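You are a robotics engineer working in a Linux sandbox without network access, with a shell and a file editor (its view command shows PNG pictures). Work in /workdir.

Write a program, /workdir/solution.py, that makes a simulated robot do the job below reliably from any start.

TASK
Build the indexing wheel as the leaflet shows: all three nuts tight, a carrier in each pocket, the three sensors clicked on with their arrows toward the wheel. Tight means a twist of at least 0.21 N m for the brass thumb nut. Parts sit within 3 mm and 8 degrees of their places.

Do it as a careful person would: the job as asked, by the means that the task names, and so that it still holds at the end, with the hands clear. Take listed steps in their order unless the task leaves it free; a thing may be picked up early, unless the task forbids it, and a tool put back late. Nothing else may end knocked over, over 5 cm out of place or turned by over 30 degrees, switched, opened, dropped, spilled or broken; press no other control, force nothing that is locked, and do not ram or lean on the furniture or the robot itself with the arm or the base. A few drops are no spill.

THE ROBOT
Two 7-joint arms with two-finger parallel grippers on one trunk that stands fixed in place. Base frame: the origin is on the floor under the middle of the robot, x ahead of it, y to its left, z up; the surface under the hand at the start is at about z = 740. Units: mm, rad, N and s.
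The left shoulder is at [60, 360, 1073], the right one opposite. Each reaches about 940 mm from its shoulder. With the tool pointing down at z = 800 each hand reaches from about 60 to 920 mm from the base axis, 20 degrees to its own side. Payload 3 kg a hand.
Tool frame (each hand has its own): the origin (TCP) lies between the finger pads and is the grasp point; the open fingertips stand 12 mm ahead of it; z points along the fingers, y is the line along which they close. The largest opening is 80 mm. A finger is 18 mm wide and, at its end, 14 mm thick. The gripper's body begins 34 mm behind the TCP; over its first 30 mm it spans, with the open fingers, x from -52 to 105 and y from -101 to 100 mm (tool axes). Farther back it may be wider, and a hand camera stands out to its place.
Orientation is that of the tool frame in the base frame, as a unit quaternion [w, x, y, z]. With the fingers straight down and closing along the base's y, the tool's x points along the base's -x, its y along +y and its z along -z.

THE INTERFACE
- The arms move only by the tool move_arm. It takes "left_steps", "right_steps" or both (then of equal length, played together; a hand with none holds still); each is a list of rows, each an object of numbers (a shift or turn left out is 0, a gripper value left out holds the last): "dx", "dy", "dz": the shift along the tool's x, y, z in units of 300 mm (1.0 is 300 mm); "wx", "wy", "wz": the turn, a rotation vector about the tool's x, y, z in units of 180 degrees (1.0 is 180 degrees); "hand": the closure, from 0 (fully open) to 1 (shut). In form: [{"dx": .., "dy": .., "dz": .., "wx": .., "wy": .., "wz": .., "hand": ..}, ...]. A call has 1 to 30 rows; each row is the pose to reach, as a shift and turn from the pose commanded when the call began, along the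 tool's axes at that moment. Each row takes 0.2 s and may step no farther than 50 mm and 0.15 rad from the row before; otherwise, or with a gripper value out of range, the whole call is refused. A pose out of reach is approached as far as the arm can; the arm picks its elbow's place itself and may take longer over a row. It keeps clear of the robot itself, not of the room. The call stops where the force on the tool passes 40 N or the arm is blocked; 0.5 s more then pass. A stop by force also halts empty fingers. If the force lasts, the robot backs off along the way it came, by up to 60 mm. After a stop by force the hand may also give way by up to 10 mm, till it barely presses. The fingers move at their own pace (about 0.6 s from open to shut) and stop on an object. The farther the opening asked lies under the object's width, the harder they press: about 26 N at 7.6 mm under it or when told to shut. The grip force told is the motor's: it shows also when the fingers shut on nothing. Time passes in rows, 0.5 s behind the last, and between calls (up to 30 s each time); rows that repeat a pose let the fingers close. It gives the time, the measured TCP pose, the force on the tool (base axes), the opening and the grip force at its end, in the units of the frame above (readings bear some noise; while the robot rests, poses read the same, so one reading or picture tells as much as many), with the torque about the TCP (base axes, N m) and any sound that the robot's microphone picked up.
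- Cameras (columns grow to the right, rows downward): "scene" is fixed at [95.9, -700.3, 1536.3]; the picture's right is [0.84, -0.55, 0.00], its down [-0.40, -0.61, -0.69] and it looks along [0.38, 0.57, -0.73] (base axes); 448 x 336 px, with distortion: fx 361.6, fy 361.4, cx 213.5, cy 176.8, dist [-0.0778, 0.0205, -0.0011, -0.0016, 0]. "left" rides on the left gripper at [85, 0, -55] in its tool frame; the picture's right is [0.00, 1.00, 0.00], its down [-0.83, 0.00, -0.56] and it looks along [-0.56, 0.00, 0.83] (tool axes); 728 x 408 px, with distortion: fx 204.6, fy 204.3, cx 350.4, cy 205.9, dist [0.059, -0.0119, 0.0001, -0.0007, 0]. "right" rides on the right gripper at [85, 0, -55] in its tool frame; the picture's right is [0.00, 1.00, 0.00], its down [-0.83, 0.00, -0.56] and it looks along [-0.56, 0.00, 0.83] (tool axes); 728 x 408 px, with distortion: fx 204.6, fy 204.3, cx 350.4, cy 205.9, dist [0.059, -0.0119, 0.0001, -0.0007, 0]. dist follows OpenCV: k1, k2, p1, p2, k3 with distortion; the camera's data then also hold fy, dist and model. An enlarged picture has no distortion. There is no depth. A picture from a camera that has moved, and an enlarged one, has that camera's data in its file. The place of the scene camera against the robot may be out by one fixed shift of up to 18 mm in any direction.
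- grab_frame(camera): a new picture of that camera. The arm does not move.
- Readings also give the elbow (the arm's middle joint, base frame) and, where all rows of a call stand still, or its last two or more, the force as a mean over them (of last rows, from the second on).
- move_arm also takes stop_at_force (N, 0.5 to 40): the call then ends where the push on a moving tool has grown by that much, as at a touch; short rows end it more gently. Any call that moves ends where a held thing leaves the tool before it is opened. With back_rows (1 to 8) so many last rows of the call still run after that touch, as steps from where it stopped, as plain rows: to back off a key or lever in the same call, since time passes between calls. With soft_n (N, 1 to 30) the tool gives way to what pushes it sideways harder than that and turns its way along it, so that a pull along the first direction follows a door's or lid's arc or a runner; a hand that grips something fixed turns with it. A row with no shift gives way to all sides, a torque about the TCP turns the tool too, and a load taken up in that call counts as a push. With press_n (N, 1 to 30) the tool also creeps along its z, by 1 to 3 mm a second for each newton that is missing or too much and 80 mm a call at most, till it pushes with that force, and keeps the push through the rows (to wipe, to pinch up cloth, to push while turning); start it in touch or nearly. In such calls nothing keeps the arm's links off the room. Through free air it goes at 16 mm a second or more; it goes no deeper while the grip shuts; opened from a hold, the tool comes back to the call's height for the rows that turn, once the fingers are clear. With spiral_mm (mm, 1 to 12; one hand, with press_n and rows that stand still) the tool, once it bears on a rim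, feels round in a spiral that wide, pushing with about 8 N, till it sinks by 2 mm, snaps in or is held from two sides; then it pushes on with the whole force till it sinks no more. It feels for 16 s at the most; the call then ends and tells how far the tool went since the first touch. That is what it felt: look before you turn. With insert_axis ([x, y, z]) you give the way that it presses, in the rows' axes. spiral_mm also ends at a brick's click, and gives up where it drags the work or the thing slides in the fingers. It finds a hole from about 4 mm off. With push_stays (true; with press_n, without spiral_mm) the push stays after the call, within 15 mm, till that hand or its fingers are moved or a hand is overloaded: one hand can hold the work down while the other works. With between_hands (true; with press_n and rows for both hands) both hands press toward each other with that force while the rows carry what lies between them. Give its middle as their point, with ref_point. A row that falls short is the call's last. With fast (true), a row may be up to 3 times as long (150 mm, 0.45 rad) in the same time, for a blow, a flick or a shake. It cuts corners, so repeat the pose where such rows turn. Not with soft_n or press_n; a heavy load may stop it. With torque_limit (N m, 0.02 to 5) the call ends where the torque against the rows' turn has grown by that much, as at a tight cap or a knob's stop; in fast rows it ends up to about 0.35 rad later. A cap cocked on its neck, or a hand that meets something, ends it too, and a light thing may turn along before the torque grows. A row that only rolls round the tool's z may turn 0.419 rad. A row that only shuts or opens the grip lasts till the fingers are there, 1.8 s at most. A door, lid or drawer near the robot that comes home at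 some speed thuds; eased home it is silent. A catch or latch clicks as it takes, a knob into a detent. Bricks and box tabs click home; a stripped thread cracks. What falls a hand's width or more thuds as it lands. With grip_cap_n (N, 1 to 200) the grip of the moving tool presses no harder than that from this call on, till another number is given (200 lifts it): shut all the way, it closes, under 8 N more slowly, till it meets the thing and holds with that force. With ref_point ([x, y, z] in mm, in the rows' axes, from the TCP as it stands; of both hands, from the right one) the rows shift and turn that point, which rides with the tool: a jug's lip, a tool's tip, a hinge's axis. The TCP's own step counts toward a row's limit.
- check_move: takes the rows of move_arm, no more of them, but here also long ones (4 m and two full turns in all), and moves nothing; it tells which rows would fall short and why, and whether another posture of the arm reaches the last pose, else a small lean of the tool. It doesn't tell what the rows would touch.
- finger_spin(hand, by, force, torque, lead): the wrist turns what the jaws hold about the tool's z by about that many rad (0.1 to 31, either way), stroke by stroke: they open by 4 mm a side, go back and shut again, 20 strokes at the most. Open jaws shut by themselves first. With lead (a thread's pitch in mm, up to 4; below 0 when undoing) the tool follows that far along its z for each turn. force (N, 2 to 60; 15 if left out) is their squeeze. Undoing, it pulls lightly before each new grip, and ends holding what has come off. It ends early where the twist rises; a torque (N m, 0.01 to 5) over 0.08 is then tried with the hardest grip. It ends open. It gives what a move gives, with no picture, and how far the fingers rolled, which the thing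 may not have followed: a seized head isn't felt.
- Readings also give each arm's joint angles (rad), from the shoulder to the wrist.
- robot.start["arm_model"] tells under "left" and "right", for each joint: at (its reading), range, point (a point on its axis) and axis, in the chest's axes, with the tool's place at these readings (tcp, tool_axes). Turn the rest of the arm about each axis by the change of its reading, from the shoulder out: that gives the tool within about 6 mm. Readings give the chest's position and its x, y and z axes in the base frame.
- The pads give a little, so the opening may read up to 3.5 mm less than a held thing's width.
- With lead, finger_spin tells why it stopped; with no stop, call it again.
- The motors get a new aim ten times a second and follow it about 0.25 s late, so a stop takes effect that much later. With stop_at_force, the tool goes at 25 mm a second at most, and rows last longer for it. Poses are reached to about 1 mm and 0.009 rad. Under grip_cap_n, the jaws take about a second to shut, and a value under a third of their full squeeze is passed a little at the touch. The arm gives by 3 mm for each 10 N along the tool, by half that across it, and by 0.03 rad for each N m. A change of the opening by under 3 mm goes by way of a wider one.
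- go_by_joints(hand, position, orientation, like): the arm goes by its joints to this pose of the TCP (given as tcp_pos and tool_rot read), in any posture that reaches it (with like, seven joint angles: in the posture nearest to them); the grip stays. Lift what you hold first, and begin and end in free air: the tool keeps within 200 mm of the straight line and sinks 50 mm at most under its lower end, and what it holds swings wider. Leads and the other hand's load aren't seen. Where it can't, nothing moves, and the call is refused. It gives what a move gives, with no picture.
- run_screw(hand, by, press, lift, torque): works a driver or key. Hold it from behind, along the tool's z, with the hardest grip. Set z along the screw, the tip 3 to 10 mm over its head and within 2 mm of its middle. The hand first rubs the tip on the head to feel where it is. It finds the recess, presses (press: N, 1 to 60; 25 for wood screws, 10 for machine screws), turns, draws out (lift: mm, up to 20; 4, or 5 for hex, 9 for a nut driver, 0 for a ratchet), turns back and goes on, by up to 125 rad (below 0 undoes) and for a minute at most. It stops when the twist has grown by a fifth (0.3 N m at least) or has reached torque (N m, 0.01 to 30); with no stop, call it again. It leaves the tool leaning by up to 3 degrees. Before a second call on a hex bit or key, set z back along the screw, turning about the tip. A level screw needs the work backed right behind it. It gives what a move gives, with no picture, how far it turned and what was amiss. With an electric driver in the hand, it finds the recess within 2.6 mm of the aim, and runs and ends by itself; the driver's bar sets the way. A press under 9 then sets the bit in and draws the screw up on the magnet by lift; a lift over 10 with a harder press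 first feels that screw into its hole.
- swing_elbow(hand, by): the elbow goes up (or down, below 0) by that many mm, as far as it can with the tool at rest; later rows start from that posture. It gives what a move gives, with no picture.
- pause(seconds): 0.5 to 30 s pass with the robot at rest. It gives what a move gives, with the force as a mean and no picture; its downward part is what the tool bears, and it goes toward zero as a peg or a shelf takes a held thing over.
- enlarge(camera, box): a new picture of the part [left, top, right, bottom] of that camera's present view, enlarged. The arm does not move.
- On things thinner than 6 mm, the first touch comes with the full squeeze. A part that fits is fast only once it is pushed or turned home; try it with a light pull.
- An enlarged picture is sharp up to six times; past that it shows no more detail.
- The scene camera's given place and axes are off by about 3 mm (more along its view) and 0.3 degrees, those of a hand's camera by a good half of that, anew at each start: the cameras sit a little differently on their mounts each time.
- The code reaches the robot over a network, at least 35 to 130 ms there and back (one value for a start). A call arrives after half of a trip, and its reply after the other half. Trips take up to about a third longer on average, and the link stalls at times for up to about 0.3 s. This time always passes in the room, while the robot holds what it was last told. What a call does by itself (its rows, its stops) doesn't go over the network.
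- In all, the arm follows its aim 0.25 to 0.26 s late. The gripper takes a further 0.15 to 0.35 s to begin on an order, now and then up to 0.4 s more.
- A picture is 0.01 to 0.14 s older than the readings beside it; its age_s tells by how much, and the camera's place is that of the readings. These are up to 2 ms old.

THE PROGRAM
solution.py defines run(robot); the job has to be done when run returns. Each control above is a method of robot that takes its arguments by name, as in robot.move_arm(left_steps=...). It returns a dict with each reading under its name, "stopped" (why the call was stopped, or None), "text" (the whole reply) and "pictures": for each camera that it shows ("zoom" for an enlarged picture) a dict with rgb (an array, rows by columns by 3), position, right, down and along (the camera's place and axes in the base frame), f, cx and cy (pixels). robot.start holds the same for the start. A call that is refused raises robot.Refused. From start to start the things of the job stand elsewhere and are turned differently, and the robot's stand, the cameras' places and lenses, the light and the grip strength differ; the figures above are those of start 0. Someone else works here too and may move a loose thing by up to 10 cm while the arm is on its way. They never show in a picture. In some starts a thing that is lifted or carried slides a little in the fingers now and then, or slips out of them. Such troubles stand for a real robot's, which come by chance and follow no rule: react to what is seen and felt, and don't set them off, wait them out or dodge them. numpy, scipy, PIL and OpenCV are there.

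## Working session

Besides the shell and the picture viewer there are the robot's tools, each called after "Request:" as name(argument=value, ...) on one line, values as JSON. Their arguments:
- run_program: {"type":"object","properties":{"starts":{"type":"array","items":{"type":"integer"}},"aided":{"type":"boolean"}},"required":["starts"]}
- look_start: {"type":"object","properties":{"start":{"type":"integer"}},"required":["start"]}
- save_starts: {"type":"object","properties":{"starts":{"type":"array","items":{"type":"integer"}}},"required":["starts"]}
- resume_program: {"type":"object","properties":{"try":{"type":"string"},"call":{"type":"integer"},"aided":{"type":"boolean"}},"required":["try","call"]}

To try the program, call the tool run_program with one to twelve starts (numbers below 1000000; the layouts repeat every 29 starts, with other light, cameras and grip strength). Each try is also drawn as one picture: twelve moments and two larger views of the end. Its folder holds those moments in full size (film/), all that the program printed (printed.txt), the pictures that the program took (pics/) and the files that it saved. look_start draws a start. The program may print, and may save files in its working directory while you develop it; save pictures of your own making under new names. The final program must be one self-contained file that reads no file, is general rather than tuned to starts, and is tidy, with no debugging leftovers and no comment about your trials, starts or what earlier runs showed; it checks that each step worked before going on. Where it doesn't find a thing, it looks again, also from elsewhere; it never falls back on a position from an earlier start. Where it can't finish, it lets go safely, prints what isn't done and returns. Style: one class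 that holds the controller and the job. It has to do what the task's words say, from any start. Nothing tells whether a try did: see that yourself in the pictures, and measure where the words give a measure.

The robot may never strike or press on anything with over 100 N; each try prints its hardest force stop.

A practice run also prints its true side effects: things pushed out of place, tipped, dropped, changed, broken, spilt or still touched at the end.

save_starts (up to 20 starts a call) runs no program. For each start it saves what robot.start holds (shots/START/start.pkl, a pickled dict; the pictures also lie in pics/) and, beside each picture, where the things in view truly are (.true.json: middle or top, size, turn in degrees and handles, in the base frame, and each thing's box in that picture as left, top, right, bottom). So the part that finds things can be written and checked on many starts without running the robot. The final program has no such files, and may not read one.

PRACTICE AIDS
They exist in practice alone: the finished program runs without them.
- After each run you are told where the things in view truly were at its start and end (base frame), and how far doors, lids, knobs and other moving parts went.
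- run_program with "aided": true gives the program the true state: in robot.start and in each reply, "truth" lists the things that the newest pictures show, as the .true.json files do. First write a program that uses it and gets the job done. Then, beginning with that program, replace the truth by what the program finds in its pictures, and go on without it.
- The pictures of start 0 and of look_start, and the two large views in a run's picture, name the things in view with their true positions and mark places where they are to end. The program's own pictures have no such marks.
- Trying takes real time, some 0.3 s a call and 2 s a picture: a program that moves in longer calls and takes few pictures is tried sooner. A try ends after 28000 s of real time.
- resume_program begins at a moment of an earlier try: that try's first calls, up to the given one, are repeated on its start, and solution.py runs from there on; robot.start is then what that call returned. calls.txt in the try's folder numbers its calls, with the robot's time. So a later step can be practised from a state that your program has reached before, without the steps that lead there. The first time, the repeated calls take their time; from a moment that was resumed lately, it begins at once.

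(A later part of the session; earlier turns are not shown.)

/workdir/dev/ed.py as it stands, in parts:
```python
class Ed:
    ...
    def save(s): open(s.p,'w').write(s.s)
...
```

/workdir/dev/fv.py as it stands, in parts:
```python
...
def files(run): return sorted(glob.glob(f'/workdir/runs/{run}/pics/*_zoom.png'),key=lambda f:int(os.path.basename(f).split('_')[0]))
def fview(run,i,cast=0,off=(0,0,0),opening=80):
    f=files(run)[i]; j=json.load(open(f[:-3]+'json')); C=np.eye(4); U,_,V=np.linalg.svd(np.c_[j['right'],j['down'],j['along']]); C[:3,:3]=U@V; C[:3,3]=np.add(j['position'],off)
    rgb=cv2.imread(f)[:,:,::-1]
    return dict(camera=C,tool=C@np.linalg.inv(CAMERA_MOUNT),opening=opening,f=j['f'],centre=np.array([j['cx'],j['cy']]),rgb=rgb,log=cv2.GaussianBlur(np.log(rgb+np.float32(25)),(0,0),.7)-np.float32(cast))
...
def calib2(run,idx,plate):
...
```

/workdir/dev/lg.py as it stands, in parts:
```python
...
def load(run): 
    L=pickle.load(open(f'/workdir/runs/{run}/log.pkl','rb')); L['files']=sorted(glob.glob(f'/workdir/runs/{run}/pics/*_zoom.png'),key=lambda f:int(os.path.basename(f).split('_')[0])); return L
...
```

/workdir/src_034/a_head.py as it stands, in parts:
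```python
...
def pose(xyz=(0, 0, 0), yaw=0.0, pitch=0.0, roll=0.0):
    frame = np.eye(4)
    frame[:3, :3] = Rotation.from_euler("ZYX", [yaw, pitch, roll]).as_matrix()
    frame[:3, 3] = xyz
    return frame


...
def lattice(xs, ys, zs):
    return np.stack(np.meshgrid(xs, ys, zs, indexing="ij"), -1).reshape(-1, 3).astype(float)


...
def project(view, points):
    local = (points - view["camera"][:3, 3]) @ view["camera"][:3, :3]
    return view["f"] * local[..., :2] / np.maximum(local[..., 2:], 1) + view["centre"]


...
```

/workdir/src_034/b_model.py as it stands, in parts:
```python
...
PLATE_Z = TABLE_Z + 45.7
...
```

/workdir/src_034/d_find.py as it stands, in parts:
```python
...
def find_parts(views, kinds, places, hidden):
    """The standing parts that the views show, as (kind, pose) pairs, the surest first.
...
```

View /workdir/v/a.png

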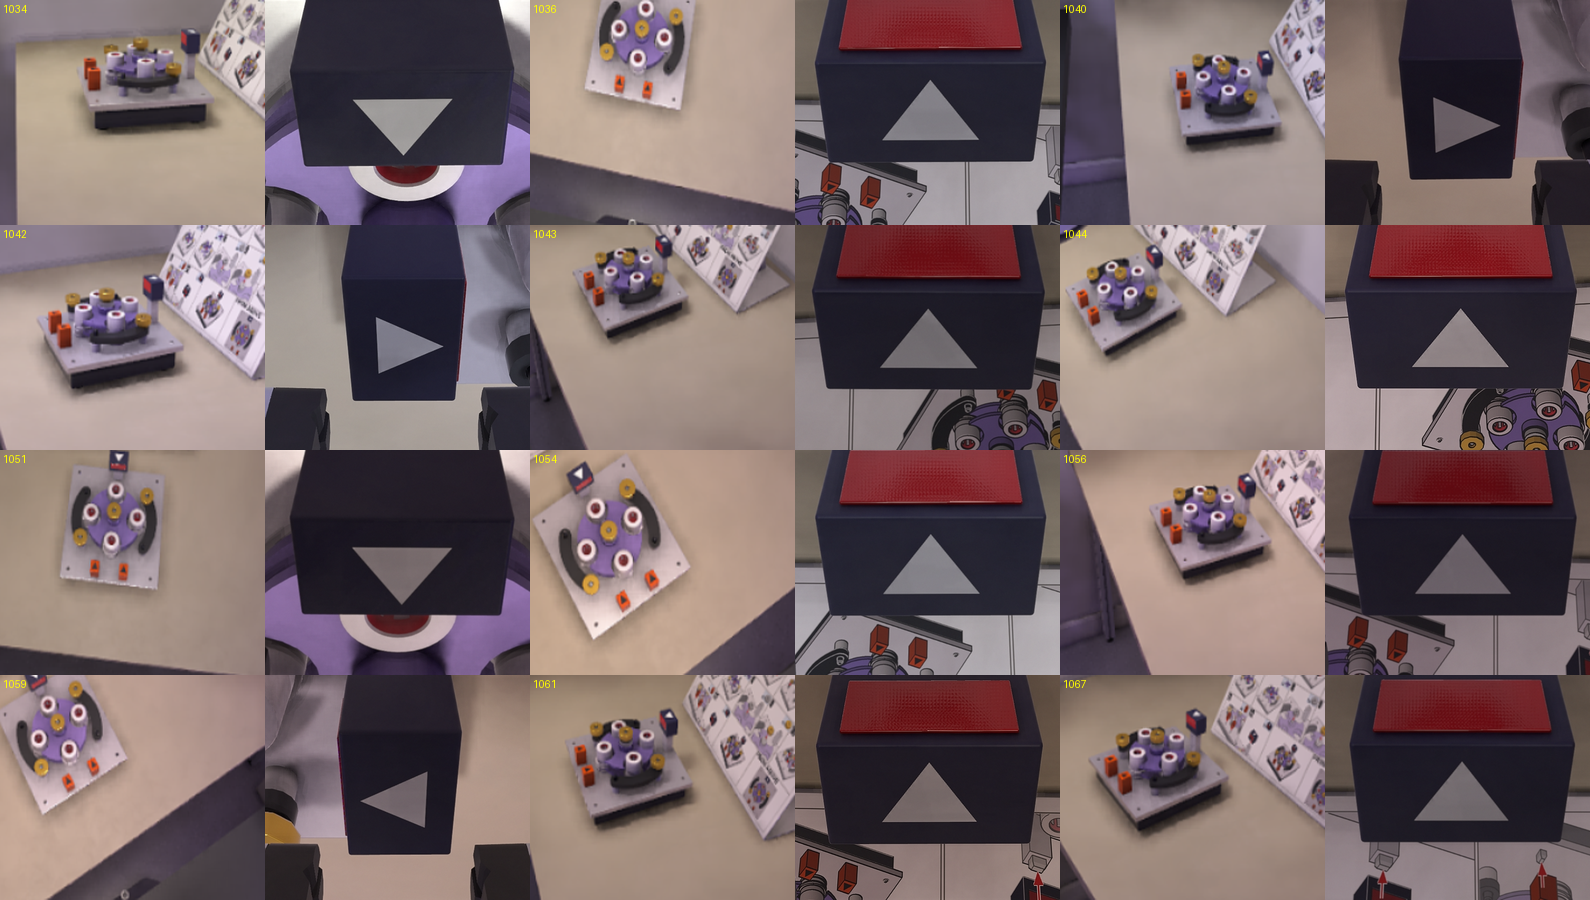

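```bash
cd /workdir/dev && cat > w4.py <<'E'
from fv import *
from PIL import Image,ImageDraw
ds=sorted(os.path.basename(d) for d in glob.glob('/workdir/runs/034_*'))
px={1034:500,1036:500,1040:549,1042:500,1043:500,1044:449,1051:500,1054:500,1056:600,1059:500,1061:450,1067:550}
out=Image.new('RGB',(1560,400)); ev=[]
for k,r in enumerate(ds):
    F=files(r); J=[json.load(open(f[:-3]+'json')) for f in F]
    i=max(i for i,j in enumerate(J) if j['f']<230 and j['position'][2]<1050); v=fview(r,i); x=px[int(r[9:])]
    P=lattice(x+np.linspace(-20,-120,200),20+np.linspace(65,-65,260),[818]); m=project(v,P).reshape(200,260,2).astype(np.float32)
    im=Image.fromarray(cv2.remap(np.ascontiguousarray(v['rgb']),m,None,cv2.INTER_CUBIC)); ImageDraw.Draw(im).text((3,3),r[9:],fill='yellow'); out.paste(im,(k%6*260,k//6*200))
    hi=[j['position'][2]>1060 for j in J]; g=[]
    for i in range(23,len(J)):
        if hi[i] and (not hi[i-1] or i==23):
            n=0
            while hi[i+n]: n+=1
            g.append((i,n)); ev.append((r,i,n))
    print(r,len(J),g)
out.save('/workdir/v/a.png')
w,h=262,147; out=Image.new('RGB',(w*6+10,h*((len(ev)+1)//2)))
for k,(r,i,n) in enumerate(ev):
    for c,j in enumerate((i-2,i-1,i)):
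        im=Image.open(files(r)[j]).resize((w,h),Image.LANCZOS); ImageDraw.Draw(im).text((3,3),f'{r[9:]}:{j} n{n}',fill='yellow'); out.paste(im,(k%2*(3*w+10)+c*w,k//2*h))
out.save('/workdir/v/b.png')
E
python3 w4.py
```

```text
034_start1034 148 [(54, 1), (57, 1)]
034_start1036 181 [(30, 1), (57, 1), (126, 3), (134, 3), (146, 1), (152, 1)]
034_start1040 150 [(133, 1)]
034_start1042 145 [(24, 1)]
034_start1043 148 [(24, 1), (45, 1)]
034_start1044 159 [(84, 1), (123, 1), (142, 1)]
034_start1051 159 [(66, 1), (103, 1)]
034_start1054 167 [(54, 1), (108, 1), (157, 1)]
034_start1056 145 [(54, 1)]
034_start1059 161 [(91, 1), (138, 1), (145, 1)]
034_start1061 165 [(55, 1), (57, 1), (102, 1), (148, 1)]
034_start1067 146 []
```

View /workdir/v/a.png

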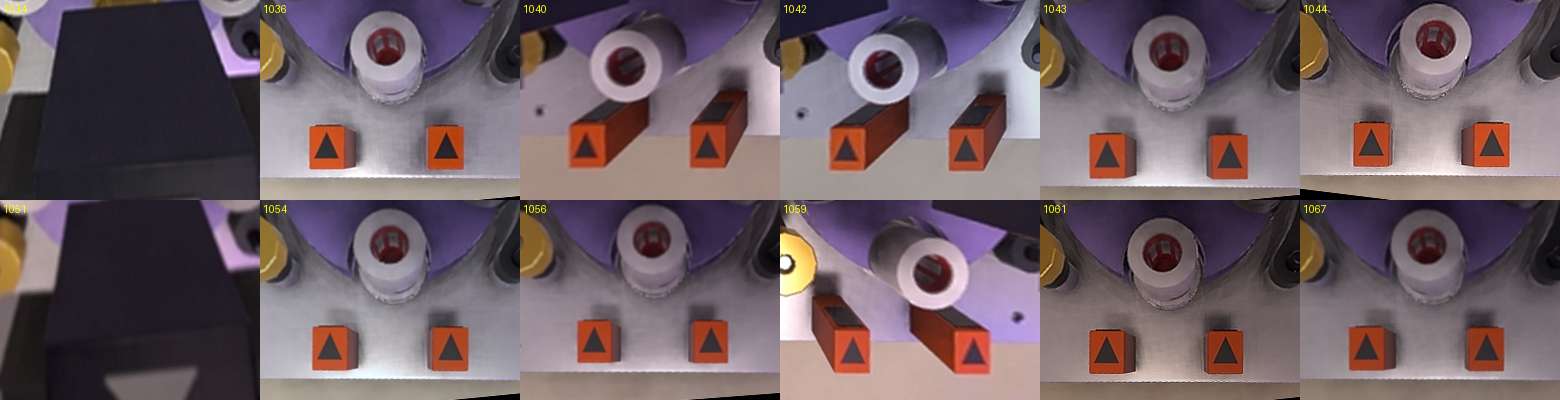

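View /workdir/v/b.png

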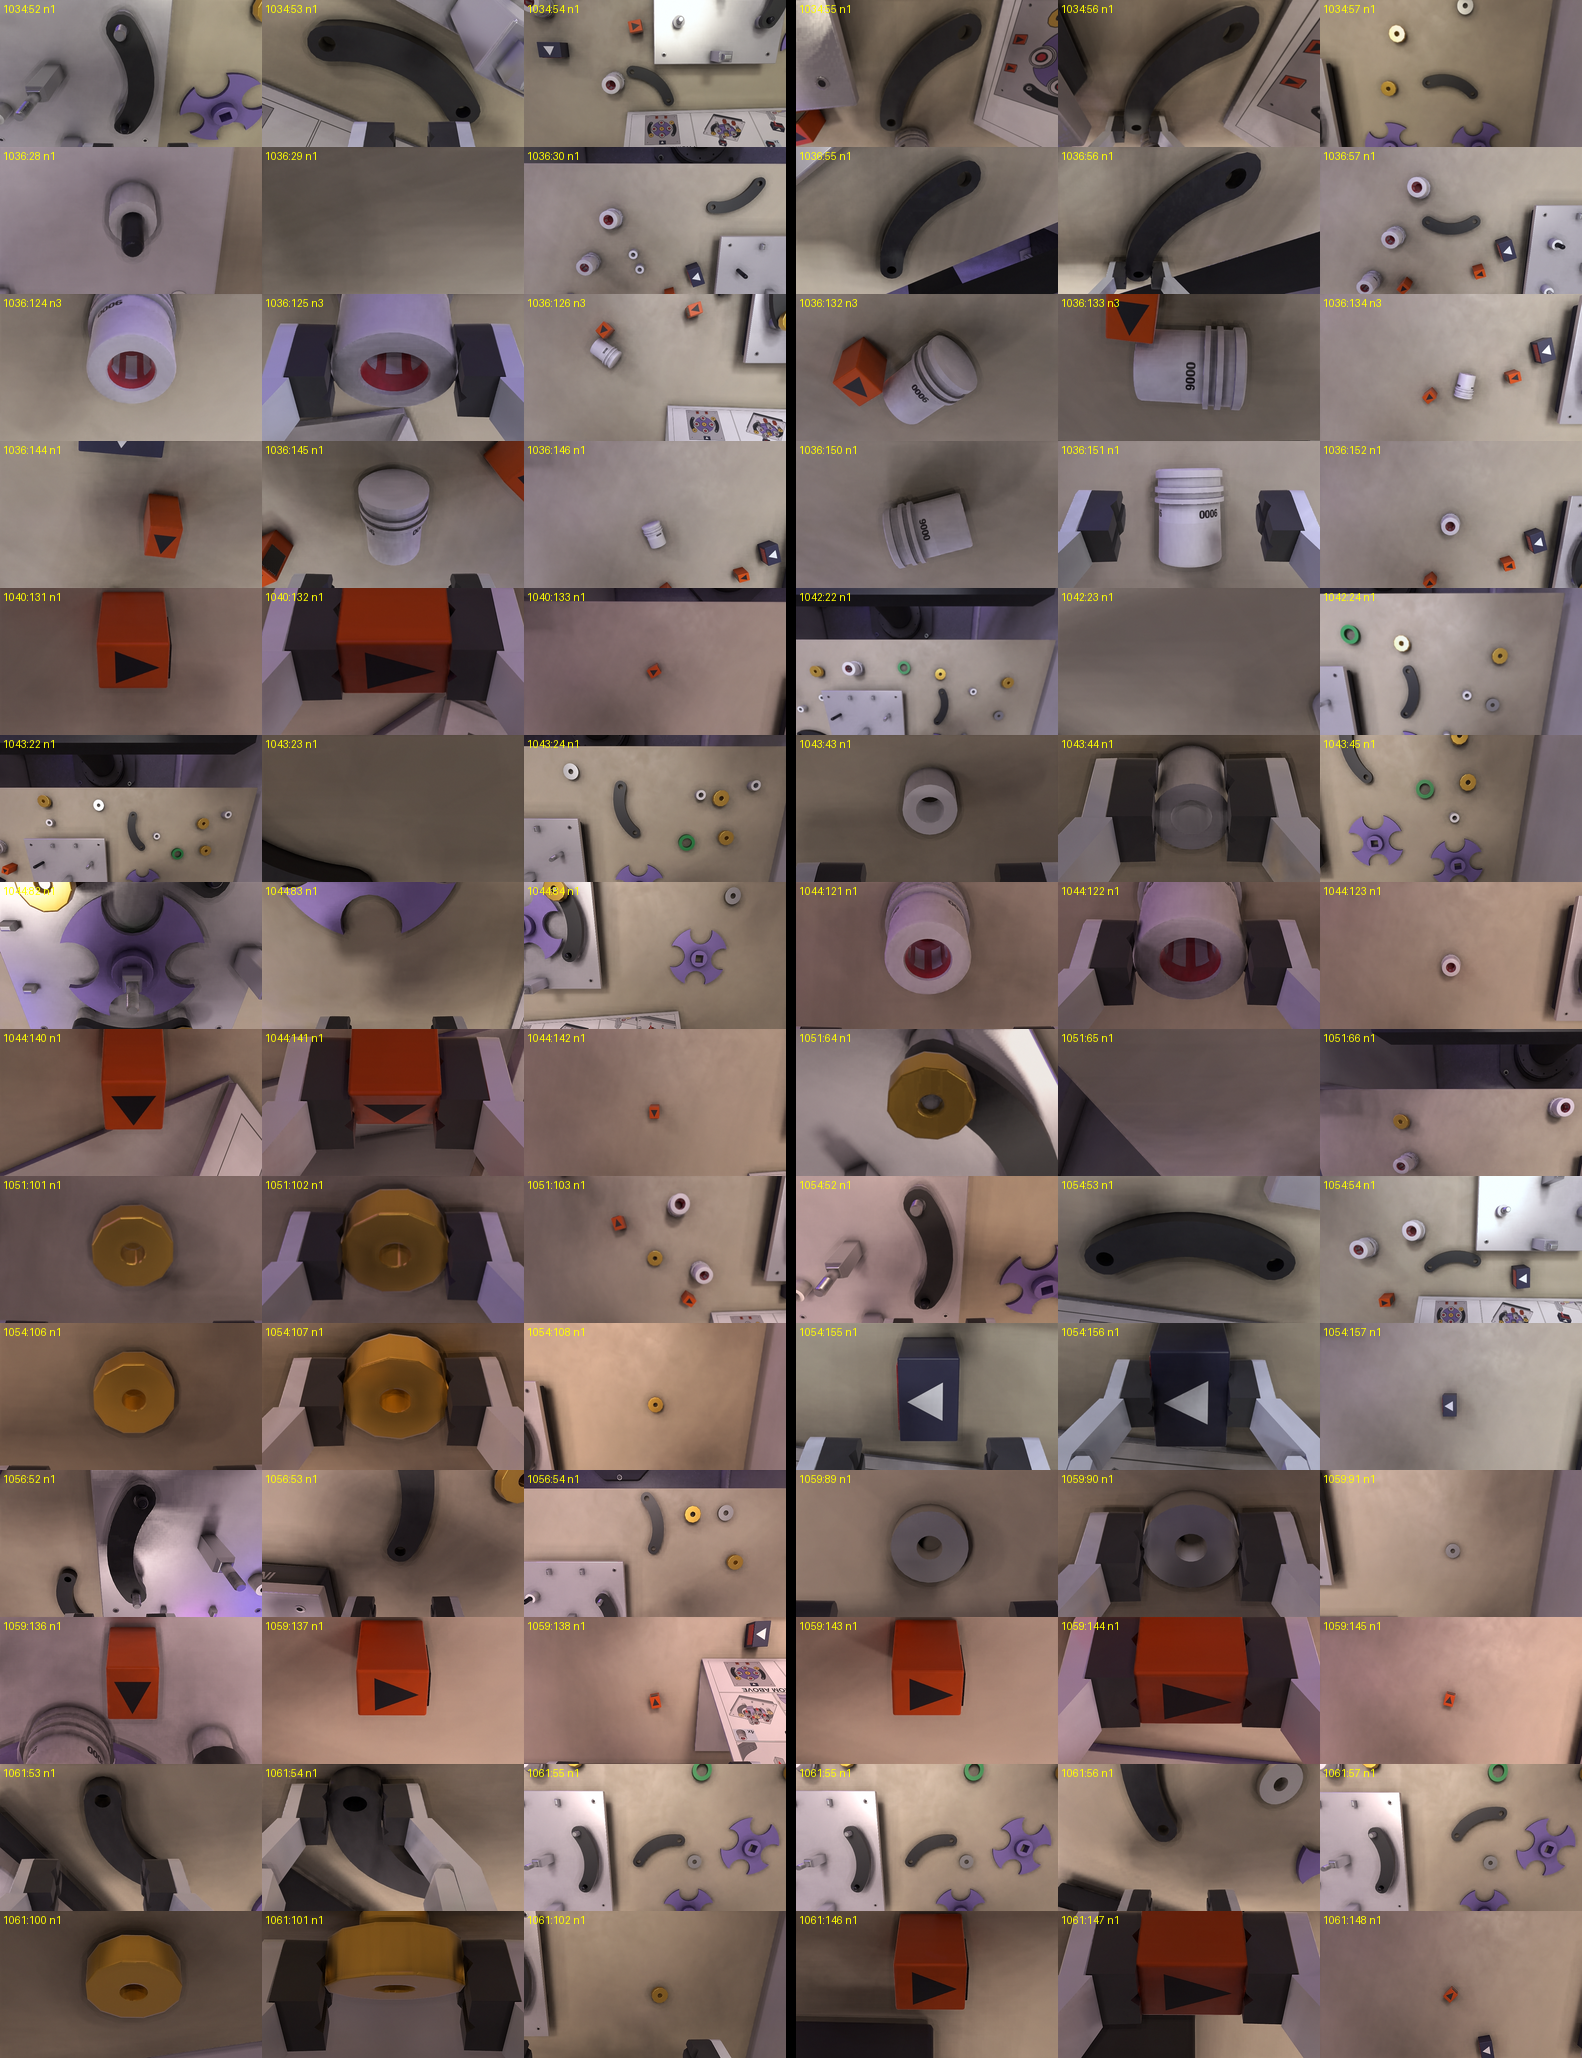

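```bash
cd /workdir/dev && cat > w5.py <<'E'
from fv import *
from PIL import Image,ImageDraw
S=[('1034',148-13),('1034',148-7),('1051',159-13),('1051',159-7),('1036',8),('1036',9),('1036',126),('1036',134),('1036',129),('1059',137),('1059',138),('1059',143)]
w,h=396,222; out=Image.new('RGB',(w*4,h*3))
for k,(r,j) in enumerate(S):
    im=Image.open(files('034_start'+r)[j]).resize((w,h),Image.LANCZOS); ImageDraw.Draw(im).text((3,3),f'{r}:{j}',fill='yellow'); out.paste(im,(k%4*w,k//4*h))
out.save('/workdir/v/a.png')
g=calib2('034_start1036',range(1,7),pose((500,20,PLATE_Z)))
T=lattice(np.arange(260,800,1.5),np.arange(-560,-100,1.5),[740]); no=lambda v,p:np.zeros(len(p),bool)
for idx in ((8,9,10),(126,127,128),(134,135,136)):
    print(idx,[(p[:2,3].round(),round(np.degrees(np.arctan2(p[1,0],p[0,0])))) for k,p in find_parts([g(i) for i in idx],['sensor'],T,no)])
for i in (137,143): print(fview('034_start1059',i)['tool'][:3,3],fview('034_start1059',i)['tool'][:3,2])
E
python3 w5.py; n=$(grep enlarge ../runs/034_start1059/calls.txt | sed -n 138p | cut -d' ' -f1); sed -n "$n,$((n+11))p" ../runs/034_start1059/calls.txt | tr '\n' ';'
```

```text
off [-0.1  -1.26 -0.57 -0.11 -0.01 -0.92  0.    0.    0.   -0.  ] 0.9668141592920354 [-0.   -0.02  0.02]
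(8, 9, 10) [(array([ 556., -330.]), -46), (array([ 523., -173.]), -73)]
(126, 127, 128) [(array([ 523., -173.]), -73), (array([ 556., -329.]), -46)]
(134, 135, 136) [(array([ 561., -335.]), -53), (array([ 523., -174.]), -73)]
[ 780.73 -272.91  824.76] [-0.  0. -1.]
[ 783.45 -275.01  824.38] [-0.  0. -1.]
888 1200.2 s enlarge;889 1202.2 s move_arm;890 1203.2 s move_arm;891 1207.6 s move_arm;892 1208.7 s move_arm;893 1209.8 s pause;894 1209.9 s enlarge;895 1215.5 s move_arm;896 1217.3 s move_arm;897 1218.2 s move_arm;898 1219.3 s pause;899 1219.3 s enlarge;
```

View /workdir/v/a.png

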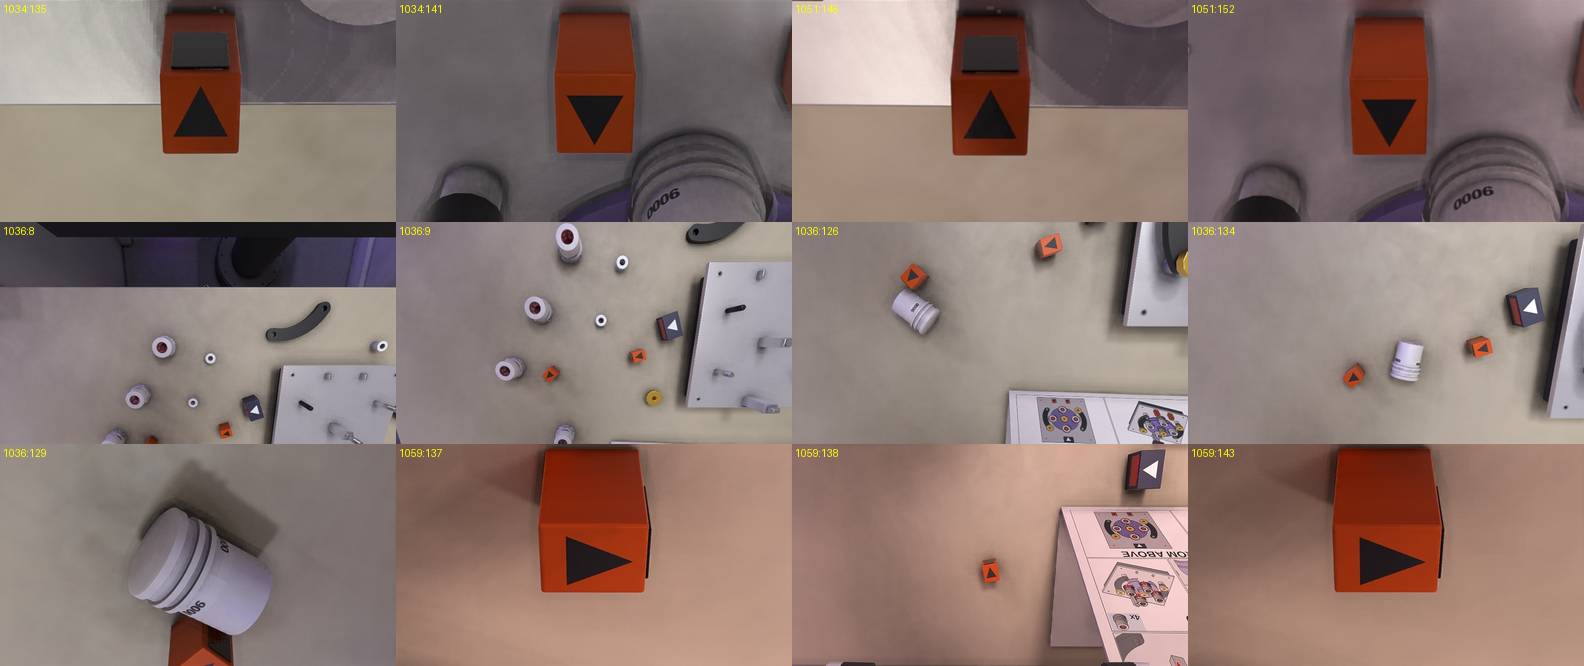

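```bash
cd /workdir && cmp solution.py runs/034_start1067/solution.py && cmp solution.py final_034.py && echo same && python3 -m py_compile solution.py && grep -cE '^class ' solution.py && grep -nE '^(import|from) |print\(|truth|open\(' solution.py; rm -rf __pycache__
```

```text
same
1
7:import itertools
9:import cv2
10:import numpy as np
11:from scipy.spatial import KDTree
12:from scipy.spatial.transform import Rotation
1515:            print(f"Stopped: {error}. Not done:", ", ".join(s[0] for s in STEPS[len(self.fitted):]))
1521:                print(f"The {self.hand} hand is not yet clear: {error}")
```

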